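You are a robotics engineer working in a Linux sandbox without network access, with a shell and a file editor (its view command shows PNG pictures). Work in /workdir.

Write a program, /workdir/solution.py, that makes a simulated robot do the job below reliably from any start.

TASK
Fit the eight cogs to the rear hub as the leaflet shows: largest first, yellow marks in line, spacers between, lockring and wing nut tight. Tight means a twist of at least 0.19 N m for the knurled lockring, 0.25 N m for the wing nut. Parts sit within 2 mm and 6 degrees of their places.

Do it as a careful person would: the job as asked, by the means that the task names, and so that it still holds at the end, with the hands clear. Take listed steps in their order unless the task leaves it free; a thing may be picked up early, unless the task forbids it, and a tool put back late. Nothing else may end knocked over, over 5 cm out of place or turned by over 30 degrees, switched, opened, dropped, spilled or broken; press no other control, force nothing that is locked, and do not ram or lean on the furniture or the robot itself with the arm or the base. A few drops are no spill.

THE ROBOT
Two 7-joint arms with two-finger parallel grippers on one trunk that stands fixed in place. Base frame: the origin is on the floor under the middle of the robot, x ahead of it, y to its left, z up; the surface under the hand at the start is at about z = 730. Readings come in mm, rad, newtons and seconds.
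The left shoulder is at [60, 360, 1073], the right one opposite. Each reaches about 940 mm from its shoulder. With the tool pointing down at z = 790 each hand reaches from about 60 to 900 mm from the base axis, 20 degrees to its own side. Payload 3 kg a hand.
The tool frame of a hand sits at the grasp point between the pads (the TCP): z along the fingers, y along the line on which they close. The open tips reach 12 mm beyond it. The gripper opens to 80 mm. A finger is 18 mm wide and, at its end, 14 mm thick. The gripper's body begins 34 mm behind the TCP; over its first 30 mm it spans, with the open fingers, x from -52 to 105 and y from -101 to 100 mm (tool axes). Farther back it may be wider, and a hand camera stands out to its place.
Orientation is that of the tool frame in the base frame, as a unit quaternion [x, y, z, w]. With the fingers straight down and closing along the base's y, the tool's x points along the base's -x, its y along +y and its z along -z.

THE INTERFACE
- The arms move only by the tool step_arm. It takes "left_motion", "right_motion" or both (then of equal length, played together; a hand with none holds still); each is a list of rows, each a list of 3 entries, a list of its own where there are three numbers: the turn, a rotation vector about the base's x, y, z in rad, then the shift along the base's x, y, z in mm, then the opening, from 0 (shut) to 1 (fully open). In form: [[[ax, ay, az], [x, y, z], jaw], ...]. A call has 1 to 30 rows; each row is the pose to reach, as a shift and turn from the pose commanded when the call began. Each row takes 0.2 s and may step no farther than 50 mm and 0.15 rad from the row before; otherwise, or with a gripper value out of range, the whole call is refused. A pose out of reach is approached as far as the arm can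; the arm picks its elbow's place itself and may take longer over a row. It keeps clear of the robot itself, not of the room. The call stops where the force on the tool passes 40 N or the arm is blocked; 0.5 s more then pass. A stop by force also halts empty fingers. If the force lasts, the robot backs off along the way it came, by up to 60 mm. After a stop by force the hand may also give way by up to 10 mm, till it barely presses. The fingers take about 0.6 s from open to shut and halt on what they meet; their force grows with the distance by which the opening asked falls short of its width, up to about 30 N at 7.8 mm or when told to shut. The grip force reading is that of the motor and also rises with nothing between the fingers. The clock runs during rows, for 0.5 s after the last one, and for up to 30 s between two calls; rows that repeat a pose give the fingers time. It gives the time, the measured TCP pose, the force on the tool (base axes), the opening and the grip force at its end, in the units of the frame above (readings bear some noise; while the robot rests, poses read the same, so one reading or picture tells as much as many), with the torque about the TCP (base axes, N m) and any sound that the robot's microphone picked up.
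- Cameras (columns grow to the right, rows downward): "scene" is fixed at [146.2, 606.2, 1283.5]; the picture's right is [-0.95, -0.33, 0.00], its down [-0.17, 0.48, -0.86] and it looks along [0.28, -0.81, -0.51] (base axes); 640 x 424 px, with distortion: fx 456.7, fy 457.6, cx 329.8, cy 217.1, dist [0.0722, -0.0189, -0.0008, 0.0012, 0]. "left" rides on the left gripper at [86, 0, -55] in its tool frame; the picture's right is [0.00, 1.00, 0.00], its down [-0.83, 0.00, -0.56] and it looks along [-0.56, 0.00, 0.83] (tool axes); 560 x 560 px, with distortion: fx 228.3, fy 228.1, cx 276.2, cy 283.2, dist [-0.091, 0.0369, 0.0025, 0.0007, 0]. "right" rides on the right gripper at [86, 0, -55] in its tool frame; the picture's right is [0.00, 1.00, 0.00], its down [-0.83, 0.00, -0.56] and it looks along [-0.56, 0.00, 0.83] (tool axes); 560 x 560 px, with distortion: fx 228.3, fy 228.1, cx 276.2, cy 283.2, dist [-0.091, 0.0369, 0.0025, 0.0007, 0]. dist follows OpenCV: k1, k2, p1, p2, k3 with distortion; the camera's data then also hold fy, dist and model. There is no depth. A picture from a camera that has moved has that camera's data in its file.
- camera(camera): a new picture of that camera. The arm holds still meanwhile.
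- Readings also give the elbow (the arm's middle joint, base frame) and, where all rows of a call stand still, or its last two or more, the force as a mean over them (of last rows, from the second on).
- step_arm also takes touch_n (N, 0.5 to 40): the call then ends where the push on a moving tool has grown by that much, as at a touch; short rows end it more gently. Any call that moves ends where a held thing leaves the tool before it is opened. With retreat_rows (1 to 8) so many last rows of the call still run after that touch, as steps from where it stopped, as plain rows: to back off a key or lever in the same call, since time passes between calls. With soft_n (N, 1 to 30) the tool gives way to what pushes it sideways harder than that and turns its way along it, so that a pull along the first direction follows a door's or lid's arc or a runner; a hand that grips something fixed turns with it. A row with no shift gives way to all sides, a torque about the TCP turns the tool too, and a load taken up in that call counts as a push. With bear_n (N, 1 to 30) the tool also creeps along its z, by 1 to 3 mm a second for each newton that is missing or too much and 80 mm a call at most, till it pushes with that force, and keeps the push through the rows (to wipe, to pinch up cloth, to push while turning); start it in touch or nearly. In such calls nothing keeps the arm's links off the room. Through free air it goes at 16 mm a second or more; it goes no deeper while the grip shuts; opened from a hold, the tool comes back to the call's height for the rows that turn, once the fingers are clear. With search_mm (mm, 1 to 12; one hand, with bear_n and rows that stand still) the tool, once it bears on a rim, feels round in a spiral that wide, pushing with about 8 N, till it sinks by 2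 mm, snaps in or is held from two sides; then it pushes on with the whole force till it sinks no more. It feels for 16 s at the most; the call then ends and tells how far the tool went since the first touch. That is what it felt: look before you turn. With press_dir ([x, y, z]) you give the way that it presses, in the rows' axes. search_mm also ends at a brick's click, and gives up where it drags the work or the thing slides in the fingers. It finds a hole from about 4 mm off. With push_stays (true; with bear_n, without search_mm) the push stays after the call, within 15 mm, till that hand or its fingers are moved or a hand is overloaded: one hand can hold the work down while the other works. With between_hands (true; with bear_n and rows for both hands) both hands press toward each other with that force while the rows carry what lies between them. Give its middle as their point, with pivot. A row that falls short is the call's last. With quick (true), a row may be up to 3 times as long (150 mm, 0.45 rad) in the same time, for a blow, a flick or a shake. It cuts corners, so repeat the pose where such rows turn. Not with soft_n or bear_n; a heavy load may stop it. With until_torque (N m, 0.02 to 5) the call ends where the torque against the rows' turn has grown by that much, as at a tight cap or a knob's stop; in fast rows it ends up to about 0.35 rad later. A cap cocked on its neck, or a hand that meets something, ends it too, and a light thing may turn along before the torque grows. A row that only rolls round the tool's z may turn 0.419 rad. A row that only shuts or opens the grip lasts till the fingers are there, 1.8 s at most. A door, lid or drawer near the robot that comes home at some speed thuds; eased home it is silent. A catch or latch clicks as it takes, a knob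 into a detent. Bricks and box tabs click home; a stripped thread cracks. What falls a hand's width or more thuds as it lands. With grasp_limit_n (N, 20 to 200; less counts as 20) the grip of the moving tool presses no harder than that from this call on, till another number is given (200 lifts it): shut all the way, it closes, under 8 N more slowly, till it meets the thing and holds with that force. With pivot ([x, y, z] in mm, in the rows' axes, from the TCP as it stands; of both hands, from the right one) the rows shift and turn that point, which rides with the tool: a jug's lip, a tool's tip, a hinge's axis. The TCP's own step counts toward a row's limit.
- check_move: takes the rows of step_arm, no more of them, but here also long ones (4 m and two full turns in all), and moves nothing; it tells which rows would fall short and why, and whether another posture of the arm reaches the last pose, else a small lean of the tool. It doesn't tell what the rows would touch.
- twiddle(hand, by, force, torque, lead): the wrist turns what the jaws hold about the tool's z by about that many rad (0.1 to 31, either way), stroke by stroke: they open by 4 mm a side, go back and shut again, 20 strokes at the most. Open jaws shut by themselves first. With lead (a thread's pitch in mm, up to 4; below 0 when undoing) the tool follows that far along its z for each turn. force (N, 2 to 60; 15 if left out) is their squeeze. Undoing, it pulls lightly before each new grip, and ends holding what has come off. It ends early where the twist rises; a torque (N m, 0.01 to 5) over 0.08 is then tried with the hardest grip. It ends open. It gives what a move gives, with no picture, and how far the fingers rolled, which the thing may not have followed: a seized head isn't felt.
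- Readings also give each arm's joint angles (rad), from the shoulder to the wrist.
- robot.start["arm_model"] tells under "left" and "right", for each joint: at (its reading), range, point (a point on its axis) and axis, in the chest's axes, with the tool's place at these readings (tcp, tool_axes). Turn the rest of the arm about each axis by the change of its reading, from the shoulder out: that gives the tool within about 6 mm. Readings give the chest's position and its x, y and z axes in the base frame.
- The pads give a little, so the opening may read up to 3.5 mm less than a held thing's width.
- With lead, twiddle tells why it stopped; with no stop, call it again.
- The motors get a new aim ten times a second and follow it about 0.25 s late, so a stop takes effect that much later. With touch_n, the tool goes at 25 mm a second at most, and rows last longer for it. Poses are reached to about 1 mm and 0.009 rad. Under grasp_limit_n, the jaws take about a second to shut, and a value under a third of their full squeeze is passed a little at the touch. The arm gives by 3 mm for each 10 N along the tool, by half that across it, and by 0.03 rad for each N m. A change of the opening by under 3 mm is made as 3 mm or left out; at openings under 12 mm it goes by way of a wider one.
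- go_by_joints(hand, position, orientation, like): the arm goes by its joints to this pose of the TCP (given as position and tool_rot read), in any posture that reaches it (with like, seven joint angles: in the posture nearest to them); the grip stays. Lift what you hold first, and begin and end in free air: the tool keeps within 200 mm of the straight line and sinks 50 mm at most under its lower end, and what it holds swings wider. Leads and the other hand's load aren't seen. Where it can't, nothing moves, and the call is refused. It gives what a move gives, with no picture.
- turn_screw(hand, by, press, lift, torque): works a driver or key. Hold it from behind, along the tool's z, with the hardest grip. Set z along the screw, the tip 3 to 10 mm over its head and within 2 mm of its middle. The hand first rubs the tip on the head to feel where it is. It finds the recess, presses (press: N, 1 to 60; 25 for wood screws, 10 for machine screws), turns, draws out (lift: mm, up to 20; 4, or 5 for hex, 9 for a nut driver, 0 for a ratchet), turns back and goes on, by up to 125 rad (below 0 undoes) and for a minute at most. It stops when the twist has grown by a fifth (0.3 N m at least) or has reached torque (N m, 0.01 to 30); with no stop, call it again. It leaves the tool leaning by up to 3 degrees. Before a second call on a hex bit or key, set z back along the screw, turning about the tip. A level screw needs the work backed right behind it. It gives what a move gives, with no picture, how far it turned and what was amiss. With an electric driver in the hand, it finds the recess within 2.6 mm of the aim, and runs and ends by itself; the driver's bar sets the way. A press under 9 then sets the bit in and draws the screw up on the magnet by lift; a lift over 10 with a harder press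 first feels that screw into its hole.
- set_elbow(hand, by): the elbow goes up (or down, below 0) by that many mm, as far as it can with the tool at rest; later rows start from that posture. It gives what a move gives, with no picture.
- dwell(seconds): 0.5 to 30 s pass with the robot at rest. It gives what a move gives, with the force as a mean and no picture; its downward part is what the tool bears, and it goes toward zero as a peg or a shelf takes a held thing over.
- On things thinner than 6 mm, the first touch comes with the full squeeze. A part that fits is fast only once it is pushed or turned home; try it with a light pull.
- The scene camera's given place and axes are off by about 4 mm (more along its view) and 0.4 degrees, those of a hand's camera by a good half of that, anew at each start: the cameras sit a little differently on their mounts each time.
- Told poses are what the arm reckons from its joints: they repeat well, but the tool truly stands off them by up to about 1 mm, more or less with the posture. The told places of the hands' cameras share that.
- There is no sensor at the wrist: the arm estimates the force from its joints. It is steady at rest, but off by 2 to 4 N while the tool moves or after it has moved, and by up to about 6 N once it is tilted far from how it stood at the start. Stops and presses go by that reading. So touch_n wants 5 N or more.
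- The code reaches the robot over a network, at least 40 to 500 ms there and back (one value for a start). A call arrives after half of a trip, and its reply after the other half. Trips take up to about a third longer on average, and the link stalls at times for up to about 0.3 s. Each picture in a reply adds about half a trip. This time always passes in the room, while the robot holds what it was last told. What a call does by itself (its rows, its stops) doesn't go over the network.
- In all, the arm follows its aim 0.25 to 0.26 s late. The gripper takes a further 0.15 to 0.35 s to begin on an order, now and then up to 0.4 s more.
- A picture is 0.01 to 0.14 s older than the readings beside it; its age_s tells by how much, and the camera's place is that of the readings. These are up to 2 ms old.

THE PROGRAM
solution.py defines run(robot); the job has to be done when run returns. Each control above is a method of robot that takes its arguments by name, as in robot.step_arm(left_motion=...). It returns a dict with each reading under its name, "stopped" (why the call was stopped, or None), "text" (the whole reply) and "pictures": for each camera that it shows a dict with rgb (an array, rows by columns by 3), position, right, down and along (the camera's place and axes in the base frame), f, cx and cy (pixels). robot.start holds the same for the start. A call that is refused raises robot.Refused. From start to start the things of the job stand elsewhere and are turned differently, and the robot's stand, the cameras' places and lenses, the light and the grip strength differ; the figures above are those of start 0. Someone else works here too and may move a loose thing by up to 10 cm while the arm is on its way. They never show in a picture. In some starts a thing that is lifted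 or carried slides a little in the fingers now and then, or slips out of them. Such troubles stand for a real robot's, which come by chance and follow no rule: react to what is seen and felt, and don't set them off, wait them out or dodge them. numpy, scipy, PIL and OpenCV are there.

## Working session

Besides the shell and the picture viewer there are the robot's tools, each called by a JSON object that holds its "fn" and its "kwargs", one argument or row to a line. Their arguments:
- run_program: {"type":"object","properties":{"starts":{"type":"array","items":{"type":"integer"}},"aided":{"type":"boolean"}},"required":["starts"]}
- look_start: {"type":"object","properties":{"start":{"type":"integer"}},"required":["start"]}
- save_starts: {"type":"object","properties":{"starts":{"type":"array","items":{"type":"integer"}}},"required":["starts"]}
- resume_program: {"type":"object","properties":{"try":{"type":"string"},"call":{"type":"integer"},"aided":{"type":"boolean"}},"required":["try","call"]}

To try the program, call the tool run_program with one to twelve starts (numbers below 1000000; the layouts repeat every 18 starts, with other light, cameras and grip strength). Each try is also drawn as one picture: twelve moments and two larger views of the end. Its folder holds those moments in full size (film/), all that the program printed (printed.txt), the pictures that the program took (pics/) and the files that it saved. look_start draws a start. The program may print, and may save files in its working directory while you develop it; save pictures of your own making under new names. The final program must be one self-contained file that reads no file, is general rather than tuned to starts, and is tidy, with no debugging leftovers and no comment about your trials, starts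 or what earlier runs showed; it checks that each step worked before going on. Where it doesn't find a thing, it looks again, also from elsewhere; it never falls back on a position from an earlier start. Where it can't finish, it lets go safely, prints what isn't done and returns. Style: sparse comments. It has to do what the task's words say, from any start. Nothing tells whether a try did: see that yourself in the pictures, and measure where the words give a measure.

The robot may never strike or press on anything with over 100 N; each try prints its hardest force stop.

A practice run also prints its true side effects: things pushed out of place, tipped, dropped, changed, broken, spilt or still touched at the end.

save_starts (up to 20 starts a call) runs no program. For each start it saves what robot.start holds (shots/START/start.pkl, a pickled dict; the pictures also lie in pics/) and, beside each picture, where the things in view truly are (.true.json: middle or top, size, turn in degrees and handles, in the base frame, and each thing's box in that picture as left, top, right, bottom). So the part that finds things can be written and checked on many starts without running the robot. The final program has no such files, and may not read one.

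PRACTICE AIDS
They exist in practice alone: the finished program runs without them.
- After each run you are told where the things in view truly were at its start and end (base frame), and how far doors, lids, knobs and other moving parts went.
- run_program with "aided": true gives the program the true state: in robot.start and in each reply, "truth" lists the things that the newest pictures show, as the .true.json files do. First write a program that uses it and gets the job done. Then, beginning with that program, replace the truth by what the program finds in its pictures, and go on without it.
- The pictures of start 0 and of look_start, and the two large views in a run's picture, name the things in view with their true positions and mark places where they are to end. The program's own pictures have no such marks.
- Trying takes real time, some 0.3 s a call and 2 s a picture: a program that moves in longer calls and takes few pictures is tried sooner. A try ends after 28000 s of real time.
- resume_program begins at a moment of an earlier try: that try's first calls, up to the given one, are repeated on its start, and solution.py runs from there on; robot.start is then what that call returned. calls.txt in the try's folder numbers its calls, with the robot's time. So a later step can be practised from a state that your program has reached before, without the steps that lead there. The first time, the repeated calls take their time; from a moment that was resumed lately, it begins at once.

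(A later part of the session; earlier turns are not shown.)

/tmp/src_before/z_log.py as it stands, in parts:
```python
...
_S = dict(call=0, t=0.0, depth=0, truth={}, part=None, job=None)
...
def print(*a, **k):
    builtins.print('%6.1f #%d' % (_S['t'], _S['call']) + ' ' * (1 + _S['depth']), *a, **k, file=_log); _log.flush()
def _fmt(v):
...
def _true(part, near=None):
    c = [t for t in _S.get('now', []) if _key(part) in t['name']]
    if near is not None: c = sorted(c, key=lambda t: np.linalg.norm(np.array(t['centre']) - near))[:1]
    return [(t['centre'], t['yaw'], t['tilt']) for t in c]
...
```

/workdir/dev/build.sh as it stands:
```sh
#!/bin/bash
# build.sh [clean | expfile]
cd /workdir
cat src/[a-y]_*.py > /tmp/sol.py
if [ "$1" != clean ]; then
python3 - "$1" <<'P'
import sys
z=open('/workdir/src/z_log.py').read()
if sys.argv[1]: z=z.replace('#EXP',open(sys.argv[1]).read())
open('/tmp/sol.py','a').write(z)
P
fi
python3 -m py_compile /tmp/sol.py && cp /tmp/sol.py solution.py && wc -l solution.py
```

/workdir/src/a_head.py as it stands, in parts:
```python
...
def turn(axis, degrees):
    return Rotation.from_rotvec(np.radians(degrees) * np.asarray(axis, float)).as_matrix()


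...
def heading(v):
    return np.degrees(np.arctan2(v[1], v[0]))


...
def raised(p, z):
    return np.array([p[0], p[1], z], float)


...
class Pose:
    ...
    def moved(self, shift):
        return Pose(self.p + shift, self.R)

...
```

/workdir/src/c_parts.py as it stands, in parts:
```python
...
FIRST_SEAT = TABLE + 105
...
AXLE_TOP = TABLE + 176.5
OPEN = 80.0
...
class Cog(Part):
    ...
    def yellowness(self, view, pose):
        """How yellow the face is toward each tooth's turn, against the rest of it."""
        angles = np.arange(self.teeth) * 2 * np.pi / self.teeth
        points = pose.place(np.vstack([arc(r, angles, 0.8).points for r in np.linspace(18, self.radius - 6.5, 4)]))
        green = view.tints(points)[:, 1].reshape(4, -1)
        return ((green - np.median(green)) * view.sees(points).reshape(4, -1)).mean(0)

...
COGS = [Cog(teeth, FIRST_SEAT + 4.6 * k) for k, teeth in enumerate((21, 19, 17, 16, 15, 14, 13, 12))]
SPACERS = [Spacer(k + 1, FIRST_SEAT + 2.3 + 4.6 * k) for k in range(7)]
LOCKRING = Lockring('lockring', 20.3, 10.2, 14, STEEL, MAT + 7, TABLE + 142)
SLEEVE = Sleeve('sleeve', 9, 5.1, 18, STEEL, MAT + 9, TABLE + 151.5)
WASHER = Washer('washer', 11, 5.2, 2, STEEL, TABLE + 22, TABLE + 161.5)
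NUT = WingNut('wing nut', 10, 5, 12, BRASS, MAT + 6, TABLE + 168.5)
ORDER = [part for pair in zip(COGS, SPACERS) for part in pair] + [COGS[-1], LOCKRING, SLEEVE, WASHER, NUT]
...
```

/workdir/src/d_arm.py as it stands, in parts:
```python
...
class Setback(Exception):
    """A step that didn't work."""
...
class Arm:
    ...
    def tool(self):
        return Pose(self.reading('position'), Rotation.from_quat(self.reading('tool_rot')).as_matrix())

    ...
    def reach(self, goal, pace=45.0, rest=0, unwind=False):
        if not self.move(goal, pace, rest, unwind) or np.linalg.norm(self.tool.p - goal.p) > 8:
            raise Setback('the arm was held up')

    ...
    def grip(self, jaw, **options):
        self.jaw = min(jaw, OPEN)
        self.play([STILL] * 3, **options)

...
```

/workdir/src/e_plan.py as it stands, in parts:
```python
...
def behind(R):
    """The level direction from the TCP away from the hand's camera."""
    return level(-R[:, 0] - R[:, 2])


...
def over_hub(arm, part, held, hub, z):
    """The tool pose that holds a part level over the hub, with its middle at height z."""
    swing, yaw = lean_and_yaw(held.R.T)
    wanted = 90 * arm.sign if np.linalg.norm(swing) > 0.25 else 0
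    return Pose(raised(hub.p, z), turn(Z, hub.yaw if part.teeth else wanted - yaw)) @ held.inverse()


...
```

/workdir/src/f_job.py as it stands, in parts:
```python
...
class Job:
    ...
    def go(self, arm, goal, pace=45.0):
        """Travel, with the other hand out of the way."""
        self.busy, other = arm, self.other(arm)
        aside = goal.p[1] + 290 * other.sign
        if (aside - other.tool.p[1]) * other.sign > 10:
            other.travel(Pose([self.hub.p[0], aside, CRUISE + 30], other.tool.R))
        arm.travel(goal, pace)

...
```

```bash
cd /workdir; cat src/f_job.py
```

```text
# ---------------------------------------------------------------- the job

SIDEWAYS = aim(90, -90, 90)  # the right hand, level, with one finger above the other


class Job:
    def __init__(self, robot):
        self.robot = robot
        self.left, self.right = self.arms = Arm(robot, 'left'), Arm(robot, 'right')
        self.busy = self.right
        self.hub = self.mat = self.leaflet = None
        self.places, self.clarity = {}, {}
        self.supports, self.mounted, self.duds = [], [], []
        self.turns, self.put_on = 0.0, False  # of the part taken last
        self.lost_at = self.right.tool.p

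    def other(self, arm):
        return self.right if arm is self.left else self.left

    # ---- looking

    def go(self, arm, goal, pace=45.0):
        """Travel, with the other hand out of the way."""
        self.busy, other = arm, self.other(arm)
        aside = goal.p[1] + 290 * other.sign
        if (aside - other.tool.p[1]) * other.sign > 10:
            other.travel(Pose([self.hub.p[0], aside, CRUISE + 30], other.tool.R))
        arm.travel(goal, pace)

    def look(self, arm):
        view = arm.look()
        view.solids = hub_solids(self.hub, self.mounted)
        return view

    def look_down(self, x, y, z):
        arm = self.left if y > self.hub.p[1] else self.right
        self.go(arm, arm.drawn_in(Pose([x, y, z], aim(0, 34))))
        return self.look(arm)

    def survey(self):
        for x, y in ((570, 210), (480, 150), (640, 260)):
            views = []
            for arm in self.arms:
                arm.reach(Pose([x, y * arm.sign - 40, TABLE + 310], aim(0, 34)), rest=2)
                picture = arm.picture()
                arm.eye.calibrate([picture, self.robot.start['pictures'][arm.side]], arm.width)
                views.append(arm.eye.view(picture, arm.tool, arm.width))
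            self.hub = Pose(hub_spot(views, WORKSPACE))
            for arm, view in zip(self.arms, views):
                arm.eye.mat[:] = mat_tint([view], self.hub.p)
            self.mat = mat_area(views)
            if self.find_stripe():
                break
        else:
            raise Setback('the hub was not found')
        closer = [self.look_down(self.hub.p[0] + 50, self.hub.p[1] + y, CRUISE - 20) for y in (-100, -280, 100, 300)]
        self.leaflet = leaflet_foot(views + closer, self.mat)
        self.take_stock(closer, WORKSPACE, ORDER)
        self.search([part for part in ORDER if part not in self.places])
        spacers = [self.places.pop(part) for part in SPACERS if part in self.places]
        self.places.update(zip(SPACERS, sorted(spacers, key=lambda pose: apart(pose.p, self.hub.p))))
        self.clarity.update({part: 1.0 for part in SPACERS})
        self.supports = [solid for part, pose in self.places.items() if abs(pose.p[2] - part.stand) < 1
                         for solid in part.support(pose)]

    def find_stripe(self):
        for arm, yaw in ((self.right, 0), (self.right, 120), (self.left, -120)):
            self.go(arm, Pose(raised(self.hub.p, CRUISE), aim(yaw)))
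            view = self.look(arm)
            if not self.spot_hub([view], 12):
                return False
            share, stripe = max(bearing(view, YELLOW, self.hub, (17,), z)[::-1] for z in (-10, -17, -24))
            if share > 0.025:
                turns = [Pose(self.hub.p, turn(Z, stripe + off)) for off in span(8, 2)]
                self.hub = hunt([view], BLOCK, turns, np.zeros((1, 3)))
                return self.spot_hub([view])
        return False

    def spot_hub(self, views, reach=3, newest=()):
        """Bring the hub's pose up to date from the first view, and refine it with all."""
        steps, mounted = span(reach, 1 + reach // 50), [*self.mounted, *newest]
        whole, edges = hub_edges(mounted, coarse=True), hub_edges(mounted)
        hub = hunt(views[:1], whole, [self.hub], lattice(steps, steps, [0]))
        for view in views:
            view.solids = hub_solids(hub, mounted)
        block = fit(views[:1], BLOCK, hub, (2, 2, 0, 0, 0, 2))
        if agreement(views[0], BLOCK, block) > 0.4:
            hub = Pose(hub.p, block.R)
        hub = fit(views, edges, Pose(raised(hub.p, FREEHUB_TOP), hub.R), (2, 2, 0.5 * (len(views) > 1), 0, 0, 0))
        if max(agreement(view, outline, hub) for view in views for outline in (whole, edges)) < 0.33:
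            return False
        self.hub = hub
        return True

    def could_rest(self, part, pose):
        """Whether there is something under a part at that height."""
        if part.splined and (askew(pose) or pose.p[2] > part.stand + 4):
            return True
        x, y, _ = abs(self.hub.inverse().place(pose.p))
        on_mat = all(low < at < high for at, (low, high) in zip(pose.p, self.mat))
        floor = BLOCK_TOP if x < 45 and y < 60 else MAT if on_mat else TABLE
        heights = [floor + part.height / 2] + [part.stand] * (floor == MAT)
        return min(abs(pose.p[2] - z) for z in heights) < 1

    def take_stock(self, views, area, parts, fallen=False):
        """Note where these parts lie."""
        area = overlap(area, self.mat, 28)
        claims = [(min(self.clarity[part], 0.6), part, pose) for part, pose in self.places.items() if part not in parts]
        seen = {}
        for part in parts:
            kind = SPACERS[0] if part in SPACERS else part
            if kind not in seen:
                seen[kind] = sightings(views, kind, area, fallen)
            shunned = [(self.hub.p, 30)] + [(p, 10) for dud, p in self.duds if dud is part]
            shunned += [(pose.p, 14) for _, other, pose in claims if other in SPACERS and other not in parts]
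            claims += [(quality, part, pose) for quality, pose in seen[kind]
                       if quality > CLEAR and self.could_rest(part, pose)
                       and all(apart(pose.p, p) > reach for p, reach in shunned)]
        settled = allot(claims)
        self.clarity = {part: quality for part, (quality, _) in settled.items()}
        self.places = {part: pose for part, (_, pose) in settled.items()}

    def search(self, parts):
        """Look over the whole mat from lower down, beginning where a thing was lost, till these parts are found."""
        (near, far), (first, last) = self.mat
        stations = lattice((near + 110, far - 50), np.linspace(first + 80, last - 80, 4))
        likeliest = np.clip(self.lost_at[:2] + [40, 0], stations[0], stations[-1])
        for x, middle in sorted([likeliest, *stations], key=lambda station: apart(station, likeliest)):
            parts = [part for part in parts if part not in self.places]
            if not parts:
                return
            views = []
            for y in (middle - 40, middle + 40):
                low = apart((x, y), self.hub.p) > 150 or abs(y - self.hub.p[1]) > 130
                views.append(self.look_down(x, y, TABLE + 140 if low else CRUISE - 20))
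            self.take_stock(views, around((x - 40, middle), 150), parts, fallen=True)

    # ---- taking a part

    def solids(self, part):
        hub = [(centre, radius, top) for centre, radius, _, top in hub_solids(self.hub, self.mounted)]
        block = [(p, 24, BLOCK_TOP) for p in self.hub.place(lattice((-25, 0, 25), (-40, -13, 13, 40), [0]))]
        others = [solid for other, pose in self.places.items() if other is not part for solid in other.bulk(pose)]
        return hub + block + others + self.supports

    def choose(self, part, pose, tried):
        solids = self.solids(part)

        def awkwardness(grip):
            place = over_hub(grip.arm, part, grip.held, self.hub, part.entry)
            if part.width > OPEN:
                return abs(wrap(lean_and_yaw(place.R)[1] + 90)) / 5
            across = (pose.p[1] - self.hub.p[1]) * grip.arm.sign < 0
            rank = part.holds.index(grip.choice[1]) if grip.choice[1] in part.holds else 0
            return (strain(grip.arm, grip.tool) + strain(grip.arm, place) + 3 * across + rank + grip.bend / 3
                    + 0.5 * (grip.choice[2] < 0) + 4 * sum(map(grip.likeness, tried)))

        arms = [self.left] if part.width > OPEN else self.arms
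        best, least = None, np.inf
        for cost, grip in sorted(((awkwardness(grip), grip) for arm in arms for grip in grips(arm, part, pose)),
                                 key=lambda item: item[0]):
            if cost < least:
                cost += (np.maximum(7 - grip.gaps(solids, self.leaflet), 0) ** 2).sum() / 5
                best, least = (grip, cost) if cost < least else (best, least)
        return best if best.gaps(solids, self.leaflet).min() > -2 else None

    def approach(self, part, tried):
        """Hover over a part and see it from close; the grip for it."""
        for _ in range(6):
            if part not in self.places:
                self.search([part])
            if part not in self.places:
                self.duds = []
                raise Missing('it was not found')
            expected = self.places[part]
            grip = self.choose(part, expected, tried)
            if grip is None:
                self.duds.append((part, self.places.pop(part).p))
                continue
            arm = grip.arm
            arm.jaw = grip.jaw
            tried.append(grip)
            self.go(arm, Pose(raised(grip.tool.p + grip.slide, expected.p[2] + 52), grip.tool.R))
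            view = self.look(arm)
            quality, pose = pin_down(view, part, expected, 4)
            if quality > CLEAR:
                self.places[part] = pose
                yaw = min(part.grip_yaws(pose), key=lambda a: abs(wrap(a - expected.yaw - grip.choice[0])))
                final = Grip(arm, part, pose, yaw, *grip.choice[1:])
                if angle_between(final.tool.R, grip.tool.R) < 12:
                    return final
            else:
                self.lost_at = expected.p
                self.take_stock([view], around(expected.p, 120), [part], fallen=True)
                if part not in self.places:
                    self.duds.append((part, expected.p))
            tried.pop()
        raise Setback('it was not where it seemed to be')

    def take(self, part, grip):
        arm, forked = grip.arm, part.width > OPEN
        short = arm.touch(grip.tool.moved(grip.slide))
        if grip.slide.any() and short < 2.5:
            arm.settle(grip.tool.moved(grip.slide))
            short = arm.touch(grip.tool, 3)
        if short > 2.5:
            raise Setback('the fingers met something beside it')
        if forked:
            arm.grip(75)
        else:
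            arm.shut()
            if abs(arm.width - part.width + 0.7) > 1.8:
                arm.grip(grip.jaw)
                raise Setback('the fingers did not close on it')
        held = Pose(grip.held.p * [1, 0, 1] + forked * 2.4 * Z, grip.held.R)
        del self.places[part]
        self.turns, self.put_on = 0.0, False
        arm.reach(arm.tool.moved((85 if arm.tool.p[2] > FLANGE_TOP else 16) * Z), pace=2 if forked else 5)
        return held

    # ---- putting it on

    def in_hand(self, view, part, guess, tool):
        """The pose of a held part, which may have slid or swung between the pads; None if it doesn't show."""
        spin, swing = 3 * bool(part.teeth), 24 * part.splined
        steady = fit([view], part.outline, guess, (2, 2, 0.05, 0, 0, spin))
        swings = [Pose(guess.p, turn(tool.R[:, 1], angle) @ guess.R) for angle in span(swing, 4)]
        slid = hunt([view], part.outline, swings, lattice(span(6, 1.5), [0], span(6, 1.5)) @ tool.R.T)
        slid = fit([view], part.outline, slid, (2, 2, 2, swing / 8, swing / 8, spin))
        doubt = 0.12 if part.radius > 15 else 0.3  # the distance of a small thing is hard to tell
        if part.quality(view, slid) - doubt > max(part.quality(view, steady), 0.12):
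            return part.face_on(view, slid) if part.teeth else slid
        return steady if part.quality(view, steady) > 0.25 else None

    def line_up(self, arm, part, held):
        """Bring a held part right over the axle; its pose in the hand."""
        views = []
        for back in (70, 0):
            goal = over_hub(arm, part, held, self.hub, AXLE_TOP + 18 + part.height / 2)
            goal = goal.moved(back * behind(goal.R))
            if back:
                self.go(arm, goal, 15 if part.width > OPEN else 45)
            else:
                arm.reach(goal, 15, rest=2)
            view = self.look(arm)
            view.solids = []
            pose = self.in_hand(view, part, arm.tool @ held, arm.tool)
            if pose is None and not abs(arm.width - part.width) < 3:
                raise Setback('it is no longer in the hand')
            pose = pose or arm.tool @ held
            held = arm.tool.inverse() @ pose
            hide(view, part, pose)
            views.append(view)
            if not any(self.spot_hub(views, reach) for reach in (3, 20, 110)):
                raise Setback('the hub was not seen')
        return held

    def thread_on(self, arm, part, held, line_up):
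        """Feel a held part onto the hub and lower it as far as the hand can go."""
        for twist in (0, 1.5, -1.5, 3, -3):
            held = line_up(arm, part, held)
            hub = Pose(self.hub.p, turn(Z, twist) @ self.hub.R)
            start = over_hub(arm, part, held, hub, part.entry + 2.5 + hub.p[2] - FREEHUB_TOP)
            if arm.touch(start) < 4:
                arm.settle(start)
                arm.feel()
                if self.deep_enough(arm, part, held):
                    return held
            arm.reach(Pose(raised(arm.tool.p, start.p[2] + 12), arm.tool.R), pace=5)
        raise Setback('it would not go on')

    def deep_enough(self, arm, part, held):
        middle = (arm.tool @ held).p
        deepest = part.seat + 7.5 if part.stroke else part.entry - (2.6 if part.splined else 10)
        return middle[2] - self.hub.p[2] + FREEHUB_TOP < deepest and apart(middle, self.hub.p) < 8

    def hand_over(self, part, held):
        """The widest cog rides in the left hand's fork till the right hand has pinched its rim."""
        giver, taker = self.arms
        held = self.line_up(giver, part, held)
        if giver.touch(over_hub(giver, part, held, self.hub, FREEHUB_TOP + 16)) > 2.5:
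            raise Setback('it caught on the axle')
        pinch = Pose((giver.tool @ held).p - 35 * Y + 0.5 * Z, SIDEWAYS)
        taker.jaw = 24
        taker.reach(Pose(raised(self.hub.p - 220 * Y, CRUISE), SIDEWAYS))
        taker.reach(pinch.moved(-55 * Y), rest=1)
        if taker.touch(pinch) < 3:
            taker.grip(0)
            if 0.6 < taker.width < 4:
                return taker.tool.inverse() @ giver.tool @ held
        self.unpinch()
        raise Setback('the other hand missed it')

    def lower_pinched(self, part, held):
        giver, taker = self.arms
        giver.grip(OPEN)
        giver.reach(giver.tool.moved(-1.5 * Z))
        giver.reach(giver.tool.moved(40 * Y), pace=5)
        giver.reach(giver.tool.moved(60 * Y + 65 * Z))
        giver.reach(Pose(raised(self.hub.p + 80 * Y, CRUISE - 10), aim(90, 34)))
        giver.reach(Pose(raised(self.hub.p + 50 * Y, AXLE_TOP + 20), aim(90, 34)), rest=2)
        try:
            self.thread_on(taker, part, held, self.watch_pinched)
            taker.reach(Pose(raised(taker.tool.p, FREEHUB_TOP - 6), SIDEWAYS), pace=3)
        finally:
            self.unpinch()

    def unpinch(self):
        arm = self.right
        arm.grip(30)
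        arm.reach(arm.tool.moved(-32 * Y), pace=5)
        arm.reach(arm.tool.moved(-40 * Y + 50 * Z))
        arm.reach(Pose(raised(self.hub.p - 220 * Y, CRUISE + 40), SIDEWAYS))
        arm.reach(Pose(arm.tool.p, aim(0)))

    def watch_pinched(self, arm, part, held):
        view = self.look(self.left)
        view.solids = []
        view.blank(arm.tool.place(finger_points(0, 4)))
        pose = self.in_hand(view, part, arm.tool @ held, arm.tool)
        if pose is None:
            raise Setback('it is no longer in the hand')
        hide(view, part, pose)
        self.spot_hub([view])
        return arm.tool.inverse() @ pose

    def screw_down(self, arm, part, held):
        """Turn a threaded part home stroke by stroke, going down with its 1 mm pitch."""
        if lean(arm.tool.R @ DOWN) > 2:
            over = (arm.tool @ held).p + part.holds[0][1] * Z
            arm.grip(part.clear)
            arm.reach(Pose(over, aim(lean_and_yaw(arm.tool.R)[1])), pace=5, rest=1)
        room = arm.tool.p[2] - part.lowest
        begun, sunk = self.turns, 0.0
        while self.turns < begun + 10:
            if arm.roll_left() < 1:
                if lean(arm.tool.R @ DOWN) > 0.9:
                    arm.play([(-lean_and_yaw(arm.tool.R)[0], np.zeros(3))])
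                sink = min(self.turns - begun, room) - sunk
                arm.roll(-part.stroke, part.clear, sink=sink)
                sunk += sink
            left = arm.roll_left()
            free = arm.roll(min(left, part.stroke if self.turns < 5 else part.late_stroke), 0, **part.running)
            self.turns += max(left - arm.roll_left(), 0.5) / (2 * np.pi)
            twist = arm.let_go(part.clear)
            if (self.turns > 6.6 or twist > 0.2 or not free) and self.nip_up(arm, part):
                self.put_on = True
                return
        raise Setback('it does not get tight')

    def nip_up(self, arm, part):
        """Short turns with no stop, since a stop springs back and loosens; whether the part is tight."""
        twists = []
        while len(twists) < 3 or len(twists) < 7 and max(twists[-2:]) > 0.12:
            if arm.roll_left() < 0.2:
                arm.roll(-part.stroke, part.clear)
            arm.roll(0.2, 0, 0.05)
            twists.append(arm.let_go(part.clear))
            if len(twists) > 1 and min(twists[-1], np.mean(twists[-2:])) > part.twist:
                print(f'{part.name}: tight at {np.mean(twists[-2:]):.2f} N m')
                return True
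        return False

    def put_back(self, part, grip):
        arm = grip.arm
        arm.rise(CRUISE - 15, pace=15)
        self.go(arm, grip.tool.moved(25 * Z), 15)
        arm.touch(grip.tool)
        arm.grip(grip.jaw)
        arm.touch(arm.tool.moved(grip.slide), 3)
        self.places[part] = grip.tool @ grip.held

    def mount(self, part, tried):
        grip = self.approach(part, tried)
        arm, held, forked = grip.arm, self.take(part, grip), part.width > OPEN
        try:
            held = self.hand_over(part, held) if forked else self.thread_on(arm, part, held, self.line_up)
        except Setback:
            if forked or arm.width > part.width - 4:
                self.put_back(part, grip)
            raise
        if forked:
            self.lower_pinched(part, held)
        elif part.stroke:
            self.screw_down(arm, part, held)
        else:
            arm.move(arm.tool.moved(Z))
            arm.grip(arm.width + 10)
        self.put_on = True
        arm.rise(CRUISE - 15)

    # ---- checking

    def look_at_hub(self, arm, part):
        arm.jaw = OPEN
        beside = raised(self.hub.p + 125 * arm.sign * Y, max(part.seat, FREEHUB_TOP) + 25)
        self.go(arm, Pose(beside, aim(90 * arm.sign, 34)))
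        view = self.look(arm)
        if not (part.stroke and self.spot_hub([view], 12, [part])):
            any(self.spot_hub([view], reach) for reach in (3, 20))
        view.solids = hub_solids(self.hub, self.mounted)
        return view

    def see_on_hub(self, arm, part):
        """Look at the hub from the side; the part's pose on it, or None."""
        view = self.look_at_hub(arm, part)
        play = 2 * part.splined
        seat = Pose(raised(self.hub.p, part.seat), self.hub.R)
        tilts = [Pose(seat.p, sloping(side, 9) @ seat.R) for side in range(0, 360, 45) if play]
        heights = np.arange(-2, max(part.entry - part.seat, 6) + 2, 0.5)
        pose = hunt([view], part.outline, [seat] + tilts, lattice(span(1.5, 1.5), [0], heights))
        pose = fit([view], part.outline, pose, (1, 0.3, 2, play, play, 0))
        return part.face_on(view, pose) if part.quality(view, pose) > part.plain else None

    def lies_on_top(self, part):
        """Whether a cog or spacer is caught on top of the freehub. If so, it can be taken from there."""
        if not part.splined:
            return False
        views = [self.look_at_hub(arm, part) for arm in (self.busy, self.other(self.busy))]
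        quality, pose = hanging(views, part, self.hub)
        if quality < CLEAR or pose.p[2] < part.entry - 2 and apart(pose.p, self.hub.p) < 3:
            return False
        self.places[part], self.clarity[part] = pose if askew(pose) else Pose(pose.p, turn(Z, pose.yaw)), quality
        return True

    def tap_down(self, part, pose):
        """Press on the high side of a wide cog that hangs askew on the splines."""
        high = -level(pose.R[:, 2])
        arm = self.left if high[1] > 0 else self.right
        spot, R = self.hub.p + 36 * high, aim(np.clip(heading(high) * arm.sign, 30, 120) * arm.sign, 34)
        arm.jaw = 0
        self.go(arm, Pose(raised(spot, pose.p[2] + 32), R))
        arm.touch(Pose(raised(spot, part.seat + 19), R))
        arm.rise(CRUISE - 15)

    def screw_further(self, part, pose):
        arm, tool = self.busy, Pose(pose.p + part.holds[0][1] * Z, aim(wrap(pose.yaw, 180)))
        arm.jaw = part.clear
        self.go(arm, Pose(raised(tool.p, CRUISE), tool.R))
        arm.touch(tool)
        self.screw_down(arm, part, tool.inverse() @ pose)
        arm.rise(CRUISE - 15)

    def is_on(self, part):
        """Whether a part shows on the hub, from either side. One that sits too high is helped down."""
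        for help_left in (2, 1, 0):
            poses = []
            for arm in (self.busy, self.other(self.busy)):
                poses += filter(None, [self.see_on_hub(arm, part)])
                if poses and poses[-1].p[2] < part.seat + 3.5 and (self.put_on or not part.stroke):
                    return True
                if poses and lean(poses[-1].R) > 5:
                    break
            if not poses:
                return False
            pose = min(poses, key=lambda pose: pose.p[2])
            if part.stroke and not self.turns:
                self.places[part], self.clarity[part] = pose, CLEAR
                return False
            if help_left and part.stroke:
                self.screw_further(part, pose)
            elif help_left and part.radius > 39:
                self.tap_down(part, pose)
            elif not part.stroke and pose.p[2] < part.entry - 2:
                return True  # what merely hangs on the splines goes down under the next part
        self.put_on = False
        raise Setback('it sits too high')

    def fit_part(self, part):
        tried, at_hub, self.put_on = [], False, False
        for _ in range(6):
            try:
                if at_hub and not self.lies_on_top(part) and self.is_on(part):
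                    return
                self.mount(part, tried)
                at_hub = True
                if self.is_on(part):
                    return
            except (Setback, self.robot.Refused) as why:
                missing = isinstance(why, Missing)
                if missing and self.put_on:
                    return print(f'{part.name}: put on, but not seen clearly')
                print(f'{part.name}: {why}')
                self.lost_at = self.busy.tool.p
                at_hub = missing or part not in self.places and apart(self.lost_at, self.hub.p) < 140
                self.free_hands()
        raise Setback(f'the {part.name} kept failing')

    def free_hands(self):
        for arm in self.arms:
            arm.grip(OPEN if arm.width > 65 else arm.width + 12)
            arm.move(Pose(raised(arm.tool.p, max(arm.tool.p[2], CRUISE)), arm.tool.R), pace=15)

    def stand_clear(self):
        self.free_hands()
        for arm in self.arms:
            arm.jaw = OPEN
            arm.move(Pose([480, 300 * arm.sign - 60, CRUISE + 80], aim(0)))


def hide(view, part, pose):
    faces = [-part.height / 2, part.height / 2]
    reach = 28 if part is NUT else part.radius + 1
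    hole = pose.place(circle(part.bore - 1.5).points) if part.height < 5 else None
    view.blank(pose.place(np.vstack([circle(reach, z).points for z in faces])), hole)


def run(robot):
    job = Job(robot)
    try:
        job.survey()
        for part in ORDER:
            job.fit_part(part)
            job.mounted.append(part)
        print('All parts are fitted.')
    except (Setback, robot.Refused) as why:
        print(f'Not fitted ({why}):', ', '.join(part.name for part in ORDER if part not in job.mounted))
    job.stand_clear()
```

```bash
cd /workdir; cat src/z_log.py; echo ------; cat dev/exp4.py; echo ------; cat dev/exp6.py; echo -----; cat dev/exp7.py; echo ----; cat dev/sm; cat dev/lg
```

```text
# ================================================================ dev
import pickle, time, traceback, builtins, functools
np.set_printoptions(suppress=True, linewidth=250, precision=1)
_log = open('log.txt', 'w')
_S = dict(call=0, t=0.0, depth=0, truth={}, part=None, job=None)
_looks = []
_T0 = time.time()
def print(*a, **k):
    builtins.print('%6.1f #%d' % (_S['t'], _S['call']) + ' ' * (1 + _S['depth']), *a, **k, file=_log); _log.flush()
def _fmt(v):
    if isinstance(v, Pose): return 'P(%.1f %.1f %.1f y%.1f l%.1f)' % (*v.p, v.yaw, lean(v.R))
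    if isinstance(v, Part): return v.name
    if isinstance(v, Arm): return v.side
    if isinstance(v, Grip): return 'Grip(%s %s %s)' % (v.arm.side, _tool(v.tool), v.choice[1:])
    if isinstance(v, View): return 'v'
    if isinstance(v, (float, np.floating)): return '%.2f' % v
    if isinstance(v, (list, tuple)): return '[' + ','.join(_fmt(x) for x in v[:6]) + ']'
    if callable(v): return 'f'
    return str(v)
def _tool(t):
    s, y = lean_and_yaw(t.R); return '%.1f %.1f %.1f y%.1f t%.1f' % (*t.p, y, np.degrees(np.linalg.norm(s)))
NAMES = {21: 'twenty-one', 19: 'nineteen', 17: 'seventeen', 16: 'sixteen', 15: 'fifteen', 14: 'fourteen', 13: 'thirteen', 12: 'twelve'}
def _key(part): return NAMES[part.teeth] if part.teeth else 'spacer' if part in SPACERS else part.name.split()[-1]
def _true(part, near=None):
    c = [t for t in _S.get('now', []) if _key(part) in t['name']]
    if near is not None: c = sorted(c, key=lambda t: np.linalg.norm(np.array(t['centre']) - near))[:1]
    return [(t['centre'], t['yaw'], t['tilt']) for t in c]
class _Robot:
    def __init__(s, r): s.r, s.start, s.Refused = r, r.start, r.Refused
    def __getattr__(s, name):
        def call(**k):
            _S['call'] += 1
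            try: o = getattr(s.r, name)(**k)
            except s.r.Refused as e:
                print('REFUSED', name, str(e)[:200]); raise
            _S['t'] = o.get('time_s', _S['t'])
            if 'truth' in o: _S['now'] = o['truth']
            if name != 'camera':
                opts = {a: b for a, b in k.items() if not a.endswith('motion')}
                for side in ('left', 'right'):
                    if side + '_motion' in k or k.get('hand') == side or name == 'dwell' and side == 'right':
                        t = Pose(o[side + '_position'], Rotation.from_quat(o[side + '_tool_rot']).as_matrix())
                        notes = [l[:150] for l in o['text'].split('\n') if l and not l.startswith(('left_', 'right_', 'time', 'chest', 'truth', 'left joints', 'right joints'))]
                        print('.', side[0], name[:4], len(k.get(side + '_motion', [])), _tool(t), 'w', o[side + '_width'], 'g', o[side + '_finger_force'], 'F', o[side + '_ft_force'], 'Tz', o[side + '_wrist_torque'][2],
                              'q', ' '.join('%.1f' % q for q in o[side + '_joint angles']), opts or '', notes or '')
            if _S['t'] > _S.get('limit', 1e9):
                _S['limit'] = 1e9; raise TimeoutError
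            return o
        return call
def _trace(cls, name, after=None):
    f = getattr(cls, name)
    @functools.wraps(f)
    def g(self, *a, **k):
        t = time.process_time()
        print('>', name, *map(_fmt, a)); _S['depth'] += 1
        try: r = f(self, *a, **k)
        except Setback as e:
            _S['depth'] -= 1; print('!', name, e); raise
        _S['depth'] -= 1
        print('<', name, _fmt(r), 'cpu %.1f' % (time.process_time() - t), *([after(self, r, *a)] if after else []))
        return r
    setattr(cls, name, g)
_look = Arm.look
def _look2(self):
    v = _look(self); j = _S['job']
    _looks.append(dict(call=_S['call'], side=self.side, p=self.tool.p, R=self.tool.R, width=self.width, mount=(self.eye.mount.p, self.eye.mount.R), mat=self.eye.mat.copy(),
                       hub=(j.hub.p, j.hub.R), mounted=[ORDER.index(p) for p in j.mounted], part=_S['part'], truth=_S.get('now'), by=[f.name for f in traceback.extract_stack()[-9:-1] if f.name not in ('g', 'look')]))
    pickle.dump(_looks, open('looks.pkl', 'wb'))
    print('look', self.side); return v
Arm.look = _look2
_pin = pin_down
def pin_down(view, part, pose, reach=3.0):
    q, p = _pin(view, part, pose, reach)
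    if reach != 3.0: print('pin', part.name, '%.2f' % q, _fmt(p), 'true', _true(part, p.p))
    return q, p
_cal = Eye.calibrate
def _cal2(self, *a):
    _cal(self, *a); print('calibrate', self.mount.p - self.told.p)
Eye.calibrate = _cal2
def _stock(j, r, *a): return ' '.join('%s:%.2f(%.0f %.0f %.0f)' % (p.name[:2] + p.name[-1], j.clarity.get(p, 0), *j.places[p].p) for p in a[2] if p in j.places)
#EXP
for _n in 'survey find_stripe search approach take line_up thread_on hand_over screw_down put_back see_on_hub is_on tap_down screw_further lower_pinched mount'.split() + globals().get('MORE', []):
    if hasattr(Job, _n): _trace(Job, _n)
_trace(Job, 'spot_hub', lambda j, r, v, *a: '%s agree %.2f' % (_fmt(j.hub), agreement(v[0], hub_edges(j.mounted), j.hub)))
_trace(Job, 'take_stock', _stock)
_trace(Job, 'in_hand', lambda j, r, v, part, *a: r and 'q %.2f true %s' % (part.quality(v, r), _true(part, r.p)))
_trace(Job, 'deep_enough', lambda j, r, arm, part, held: _fmt(arm.tool @ held))
_trace(Arm, 'let_go')
_fit_part = Job.fit_part
def _fit2(self, part):
    if part not in _S.get('only', ORDER): return
    _S['part'] = ORDER.index(part); print('=========', part.name, 'real %.0f' % (time.time() - _T0)); _fit_part(self, part)
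Job.fit_part = _fit2
_init = Job.__init__
def _init2(self, robot): _init(self, robot); _S['job'] = self
Job.__init__ = _init2
_SLEEVES = [(309,-126),(371,99),(420,200),(653,-27),(265,-247),(578,-242),(695,-82),(658,-40),(491,113),(318,-201),(559,-31),(485,240),(516,124),(383,-237),(376,255),(395,-386),(542,93),(348,88)]
_run = run
def run(robot):
    s = [t for t in robot.start.get('truth', []) if t['name'].startswith('axle')]
    _S['layout'] = int(np.argmin([np.hypot(s[0]['centre'][0] - x, s[0]['centre'][1] - y) for x, y in _SLEEVES])) if s else -1
    print('layout', _S['layout'])
    if 'setup' in globals(): setup(_S['layout'], robot)
    try: _run(_Robot(robot))
    except TimeoutError: print('time limit')
    except Exception: print(traceback.format_exc()); builtins.print('CRASH')
    print('real %.0f' % (time.time() - _T0)); print('end')
------
MORE = ['nip_up']
_chk = Job.see_on_hub
def _chk2(self, arm, part):
    q = [0]; f = part.quality
    part.quality = lambda v, p: q.append((f(v, p), p)) or q[-1][0]
    try: r = _chk(self, arm, part)
    finally: del part.quality
    print('CHECK', part.name, '%.2f dz %.1f' % (q[-1][0], q[-1][1].p[2] - part.seat), _true(part, q[-1][1].p)); return r
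Job.see_on_hub = _chk2
------
MORE = ['nip_up']
_chk = Job.see_on_hub
def _chk2(self, arm, part):
    q = [0]; f = part.quality
    part.quality = lambda v, p: q.append((f(v, p), p)) or q[-1][0]
    try: r = _chk(self, arm, part)
    finally: del part.quality
    print('CHECK', part.name, '%.2f dz %.1f' % (q[-1][0], q[-1][1].p[2] - part.seat), _true(part, q[-1][1].p)); return r
Job.see_on_hub = _chk2
def setup(n, robot):
    _S['limit'] = 300
    plan_ = {0: ([SLEEVE, WASHER], WASHER), 1: ([SLEEVE, WASHER], WASHER), 2: ([SLEEVE, WASHER], WASHER), 3: ([COGS[2]], COGS[2]), 4: ([COGS[5]], COGS[5]),
             5: ([COGS[7]], COGS[7]), 6: ([SPACERS[0]], SPACERS[0]), 7: ([LOCKRING], None), 8: ([SLEEVE, WASHER], SLEEVE), 9: ([NUT], NUT), 10: ([LOCKRING], LOCKRING), 11: ([COGS[1]], COGS[1])}
    _S['only'], _S['drop'] = plan_[n]
    if n == 7: _S['only'] = [LOCKRING, SLEEVE, WASHER]; _S['limit'] = 420
_lu = Job.line_up
def _lu2(self, arm, part, held):
    if part is _S.get('drop'):
        _S['drop'] = None
        sol = self.solids(part); (a, b), (c, d) = self.mat
        spots = [p for p in lattice(np.arange(a + 50, b - 50, 10), np.arange(c + 50, d - 50, 10)) if apart(p, arm.tool.p) < 160]
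        p = max(spots, key=lambda p: min(apart(p, s[0]) - s[1] for s in sol))
        self.go(arm, Pose(raised(p, 850), arm.tool.R)); arm.grip(OPEN); arm.grip(0)
        print('DROPPED at', p, _true(part)); raise Setback('dropped on purpose')
    return _lu(self, arm, part, held)
Job.line_up = _lu2
class _Only(list):
    def append(self, part):
        if part in _S['only']: list.append(self, part)
_i0 = Job.__init__
def _i1(self, robot): _i0(self, robot); self.mounted = _Only()
Job.__init__ = _i1
-----
MORE = []
def _survey_only(robot): pass
def _drops(job, n):
    rng = np.random.default_rng(100 + n)
    rings = [COGS[k] for k in rng.permutation(7)[:3] + 1] + [SPACERS[int(rng.integers(7))]]
    rings = [rings[k] for k in rng.permutation(4)]
    small = [LOCKRING, SLEEVE, WASHER, NUT][n % 4]
    for k, part in enumerate([small] + rings):
        _S['part'] = ORDER.index(part); print('=========', part.name, 'real %.0f' % (time.time() - _T0))
        try:
            grip = job.approach(part, []); arm = grip.arm
            held = job.take(part, grip)
            start = arm.tool
            goal = over_hub(arm, part, held, job.hub, AXLE_TOP + 18 + part.height / 2)
            back = goal.moved(70 * behind(goal.R))
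            if k == 4:
                job.go(arm, back)
                a = rng.uniform(0, 360)
                arm.reach(goal.moved(rng.uniform(3, 12) * turn(Z, a)[:, 0]), 15)
            else:
                t = rng.uniform(0.1, 1.25)
                p = start.p + t * (back.p - start.p) if t < 1 else back.p + (t - 1) * 3 * (goal.p - back.p)
                job.go(arm, Pose(raised(p, goal.p[2]), goal.R))
            at = (arm.tool @ held).p
            arm.grip(OPEN); arm.grip(0); arm.grip(OPEN)
            arm.rise(CRUISE)
            if k == 4:
                for a in (job.busy, job.other(job.busy)): job.see_on_hub(a, part)
            else:
                for dx, dy in ((40, -45), (40, 45)): job.look_down(at[0] + dx, at[1] + dy, CRUISE - 20)
            print('DROPPED', part.name, 'from', at - raised(job.hub.p, 0), 'now', [(np.array(c) - raised(job.hub.p, 0), y, t) for c, y, t in _true(part, raised(at, 760))])
        except Setback as why:
            print('SKIPPED', part.name, why); job.free_hands()
def _run7(robot):
    job = Job(robot); job.survey(); _drops(job, _S['layout']); job.stand_clear()
run = _run7
----
#!/usr/bin/env python3
# compact summary of runs: only what is out of the ordinary
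import sys,re,glob
for f in sys.argv[1:]:
  for d in sorted(glob.glob(f'/workdir/runs/{f}*')):
    out=[]; tw=[]; part=''; real=''
    for l in open(d+'/log.txt'):
        l=re.sub(r' +',' ',l.strip())
        m=re.match(r'(\S+) #(\d+) (.*)',l)
        if not m:
            if 'Error' in l: out.append('\n  '+l[:150])
            continue
        t,c,r=m.groups()
        if r.startswith('====='): part=re.match(r'=+ (.*) real',r)[1].replace('-tooth cog','T').replace('spacer ','s')
        elif r.startswith('real'): real=r
        elif r.startswith('< let_go'): tw.append(r.split()[2].replace('0.','.'))
        elif r.startswith('CHECK'):
            k=re.match(r'CHECK (.*) (\S+) dz (\S+) (.*)',r)
            if tw or float(k[2])<0.45 or abs(float(k[3]))>2.5 and not (part=='21T' and float(k[3])>8):
                out.append(f"{part}:{k[2][1:]}/{k[3]}"+(' tw '+' '.join(tw[-4:])+f' n{len(tw)}' if tw else '')); tw=[]
        elif r.startswith('! mount') or 'REFUSED' in r or r.startswith('Not ') or 'not seen clearly' in r: out.append(f'\n  [{t} #{c} {part} {r[:90]}]')
        elif 'passed its limit' in r: out.append(f'[#{c} {part} FORCE]')
        elif 'heard' in r: out.append(f'[#{c} {re.search("heard: [a-z ]*",r)[0]}]')
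        elif r.startswith('< deep_enough False'): out.append(f'[#{c} {part} shallow]')
        elif r.startswith('> search') and '[]' not in r: out.append(f'[#{c} {part} search]')
        elif r=='end': out.append(f'END {t}s {real}')
    print(d.split('/')[-1],' '.join(out))
#!/bin/bash
# lg folder from to : compact log between calls
awk -v a=${2:-0} -v b=${3:-99999} '{n=substr($2,2)+0} n>=a && n<=b || $2 !~ /^#/' /workdir/runs/$1/log.txt | grep -vE '^\s*[0-9.]+ #[0-9]+ +(> (let_go|spot_hub|in_hand|deep_enough|line_up|thread_on|take |approach|mount|check)|look |< (line_up|thread_on|mount|take ))' | sed -E "s/ q [-0-9. ]+ (-?[0-9.]+) / q7 \1 /; s/ cpu [0-9.]+//; s/\{'bear_n.*went since the first touch:/FEEL/; s/'//g; s/ step / /; s/ +/ /g; s/; the commanded pose is now the measured one//; s/stopped in row/STOP/" | cut -c1-${4:-200}
```

```bash
cd /workdir; cat > dev/exp8.py <<'E'
MORE = ['nip_up', 'lies_on_top']
_chk = Job.see_on_hub
def _chk2(self, arm, part):
    q = [0]; f = part.quality
    part.quality = lambda v, p: q.append((f(v, p), p)) or q[-1][0]
    try: r = _chk(self, arm, part)
    finally: del part.quality
    print('CHECK', part.name, '%.2f dz %.1f' % (q[-1][0], q[-1][1].p[2] - part.seat), _true(part, q[-1][1].p)); return r
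Job.see_on_hub = _chk2
_hang = hanging
def hanging(views, part, hub):
    q, p = _hang(views, part, hub); print('HANG %.2f' % q, _fmt(p), 'side %.0f' % heading(p.R[:, 2]), 'true', _true(part, p.p)); return q, p
_ih = Job.in_hand
def _ih2(self, view, part, guess, tool):
    r = _ih(self, view, part, guess, tool)
    if r is not None and part.teeth:
        y = part.yellowness(view, r); print('YELLOW', y.argmax(), '%.2f %.2f' % (y.max(), y[0]))
    return r
Job.in_hand = _ih2
#PLAN
_lu = Job.line_up
def _lu2(self, arm, part, held):
    mode = _S.get('drop', {}).pop(part, None)
    if mode is None: return _lu(self, arm, part, held)
    rng = np.random.default_rng(_S['layout'] * 31 + ORDER.index(part) + _S.get('seed', 0))
    start = arm.tool
    goal = over_hub(arm, part, held, self.hub, AXLE_TOP + 18 + part.height / 2)
    back = goal.moved(70 * behind(goal.R))
    if mode == 'hub':
        self.go(arm, back)
        arm.reach(goal.moved(rng.uniform(3, 11) * turn(Z, rng.uniform(0, 360))[:, 0]), 15)
    elif mode == 'lift':
        arm.reach(arm.tool.moved(rng.uniform(5, 50) * Z + rng.uniform(0, 7) * turn(Z, rng.uniform(0, 360))[:, 0]))
    else:
        t = rng.uniform(0.1, 1.0)
        self.go(arm, Pose(raised(start.p + t * (back.p - start.p), goal.p[2]), goal.R))
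    arm.grip(OPEN); arm.grip(0)
    print('DROPPED', mode, part.name, 'hub', self.hub.p, _true(part, (arm.tool @ held).p)); raise Setback('dropped on purpose')
Job.line_up = _lu2
class _Only(list):
    def append(self, part):
        if part in _S.get('only', ORDER): list.append(self, part)
_i0 = Job.__init__
def _i1(self, robot): _i0(self, robot); self.mounted = _Only()
Job.__init__ = _i1
E
cat > dev/plan_a.py <<'E'
def setup(n, robot):
    _S['limit'] = 420
    plan_ = {0: (COGS[7], 'hub'), 1: (COGS[4], 'hub'), 2: (SPACERS[0], 'hub'), 3: (COGS[2], 'hub'), 4: (COGS[1], 'hub'), 5: (COGS[6], 'carry'), 6: (COGS[5], 'lift'),
             8: (SPACERS[0], 'lift'), 9: (COGS[3], 'carry'), 10: (LOCKRING, 'hub'), 11: (COGS[2], 'lift')}
    if n == 7: _S['only'] = [LOCKRING, SLEEVE, WASHER, NUT]; _S['limit'] = 600; return
    part, mode = plan_[n]
    _S['only'], _S['drop'] = [part], {part: mode}
    if part.splined: part.seat = FIRST_SEAT + (part.height - 1.6) / 2
E
cat > dev/mk <<'E'
#!/bin/bash
# mk planfile : dev build with deliberate drops
cd /workdir
python3 -c "
import sys
open('/tmp/exp.py','w').write(open('dev/exp8.py').read().replace('#PLAN', open('$1').read() if '$1' else ''))"
dev/build.sh /tmp/exp.py
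E
chmod +x dev/mk; dev/mk dev/plan_a.py; df -h /workdir | tail -1; du -sh runs; ls runs | tail -14
```

```text
1702 solution.py
/dev/vda        252G  2.0G   80G   3% /
485M	runs
030_start82
030_start83
031_start0
031_start1
031_start10
031_start11
031_start2
031_start3
031_start4
031_start5
031_start6
031_start7
031_start8
031_start9
```

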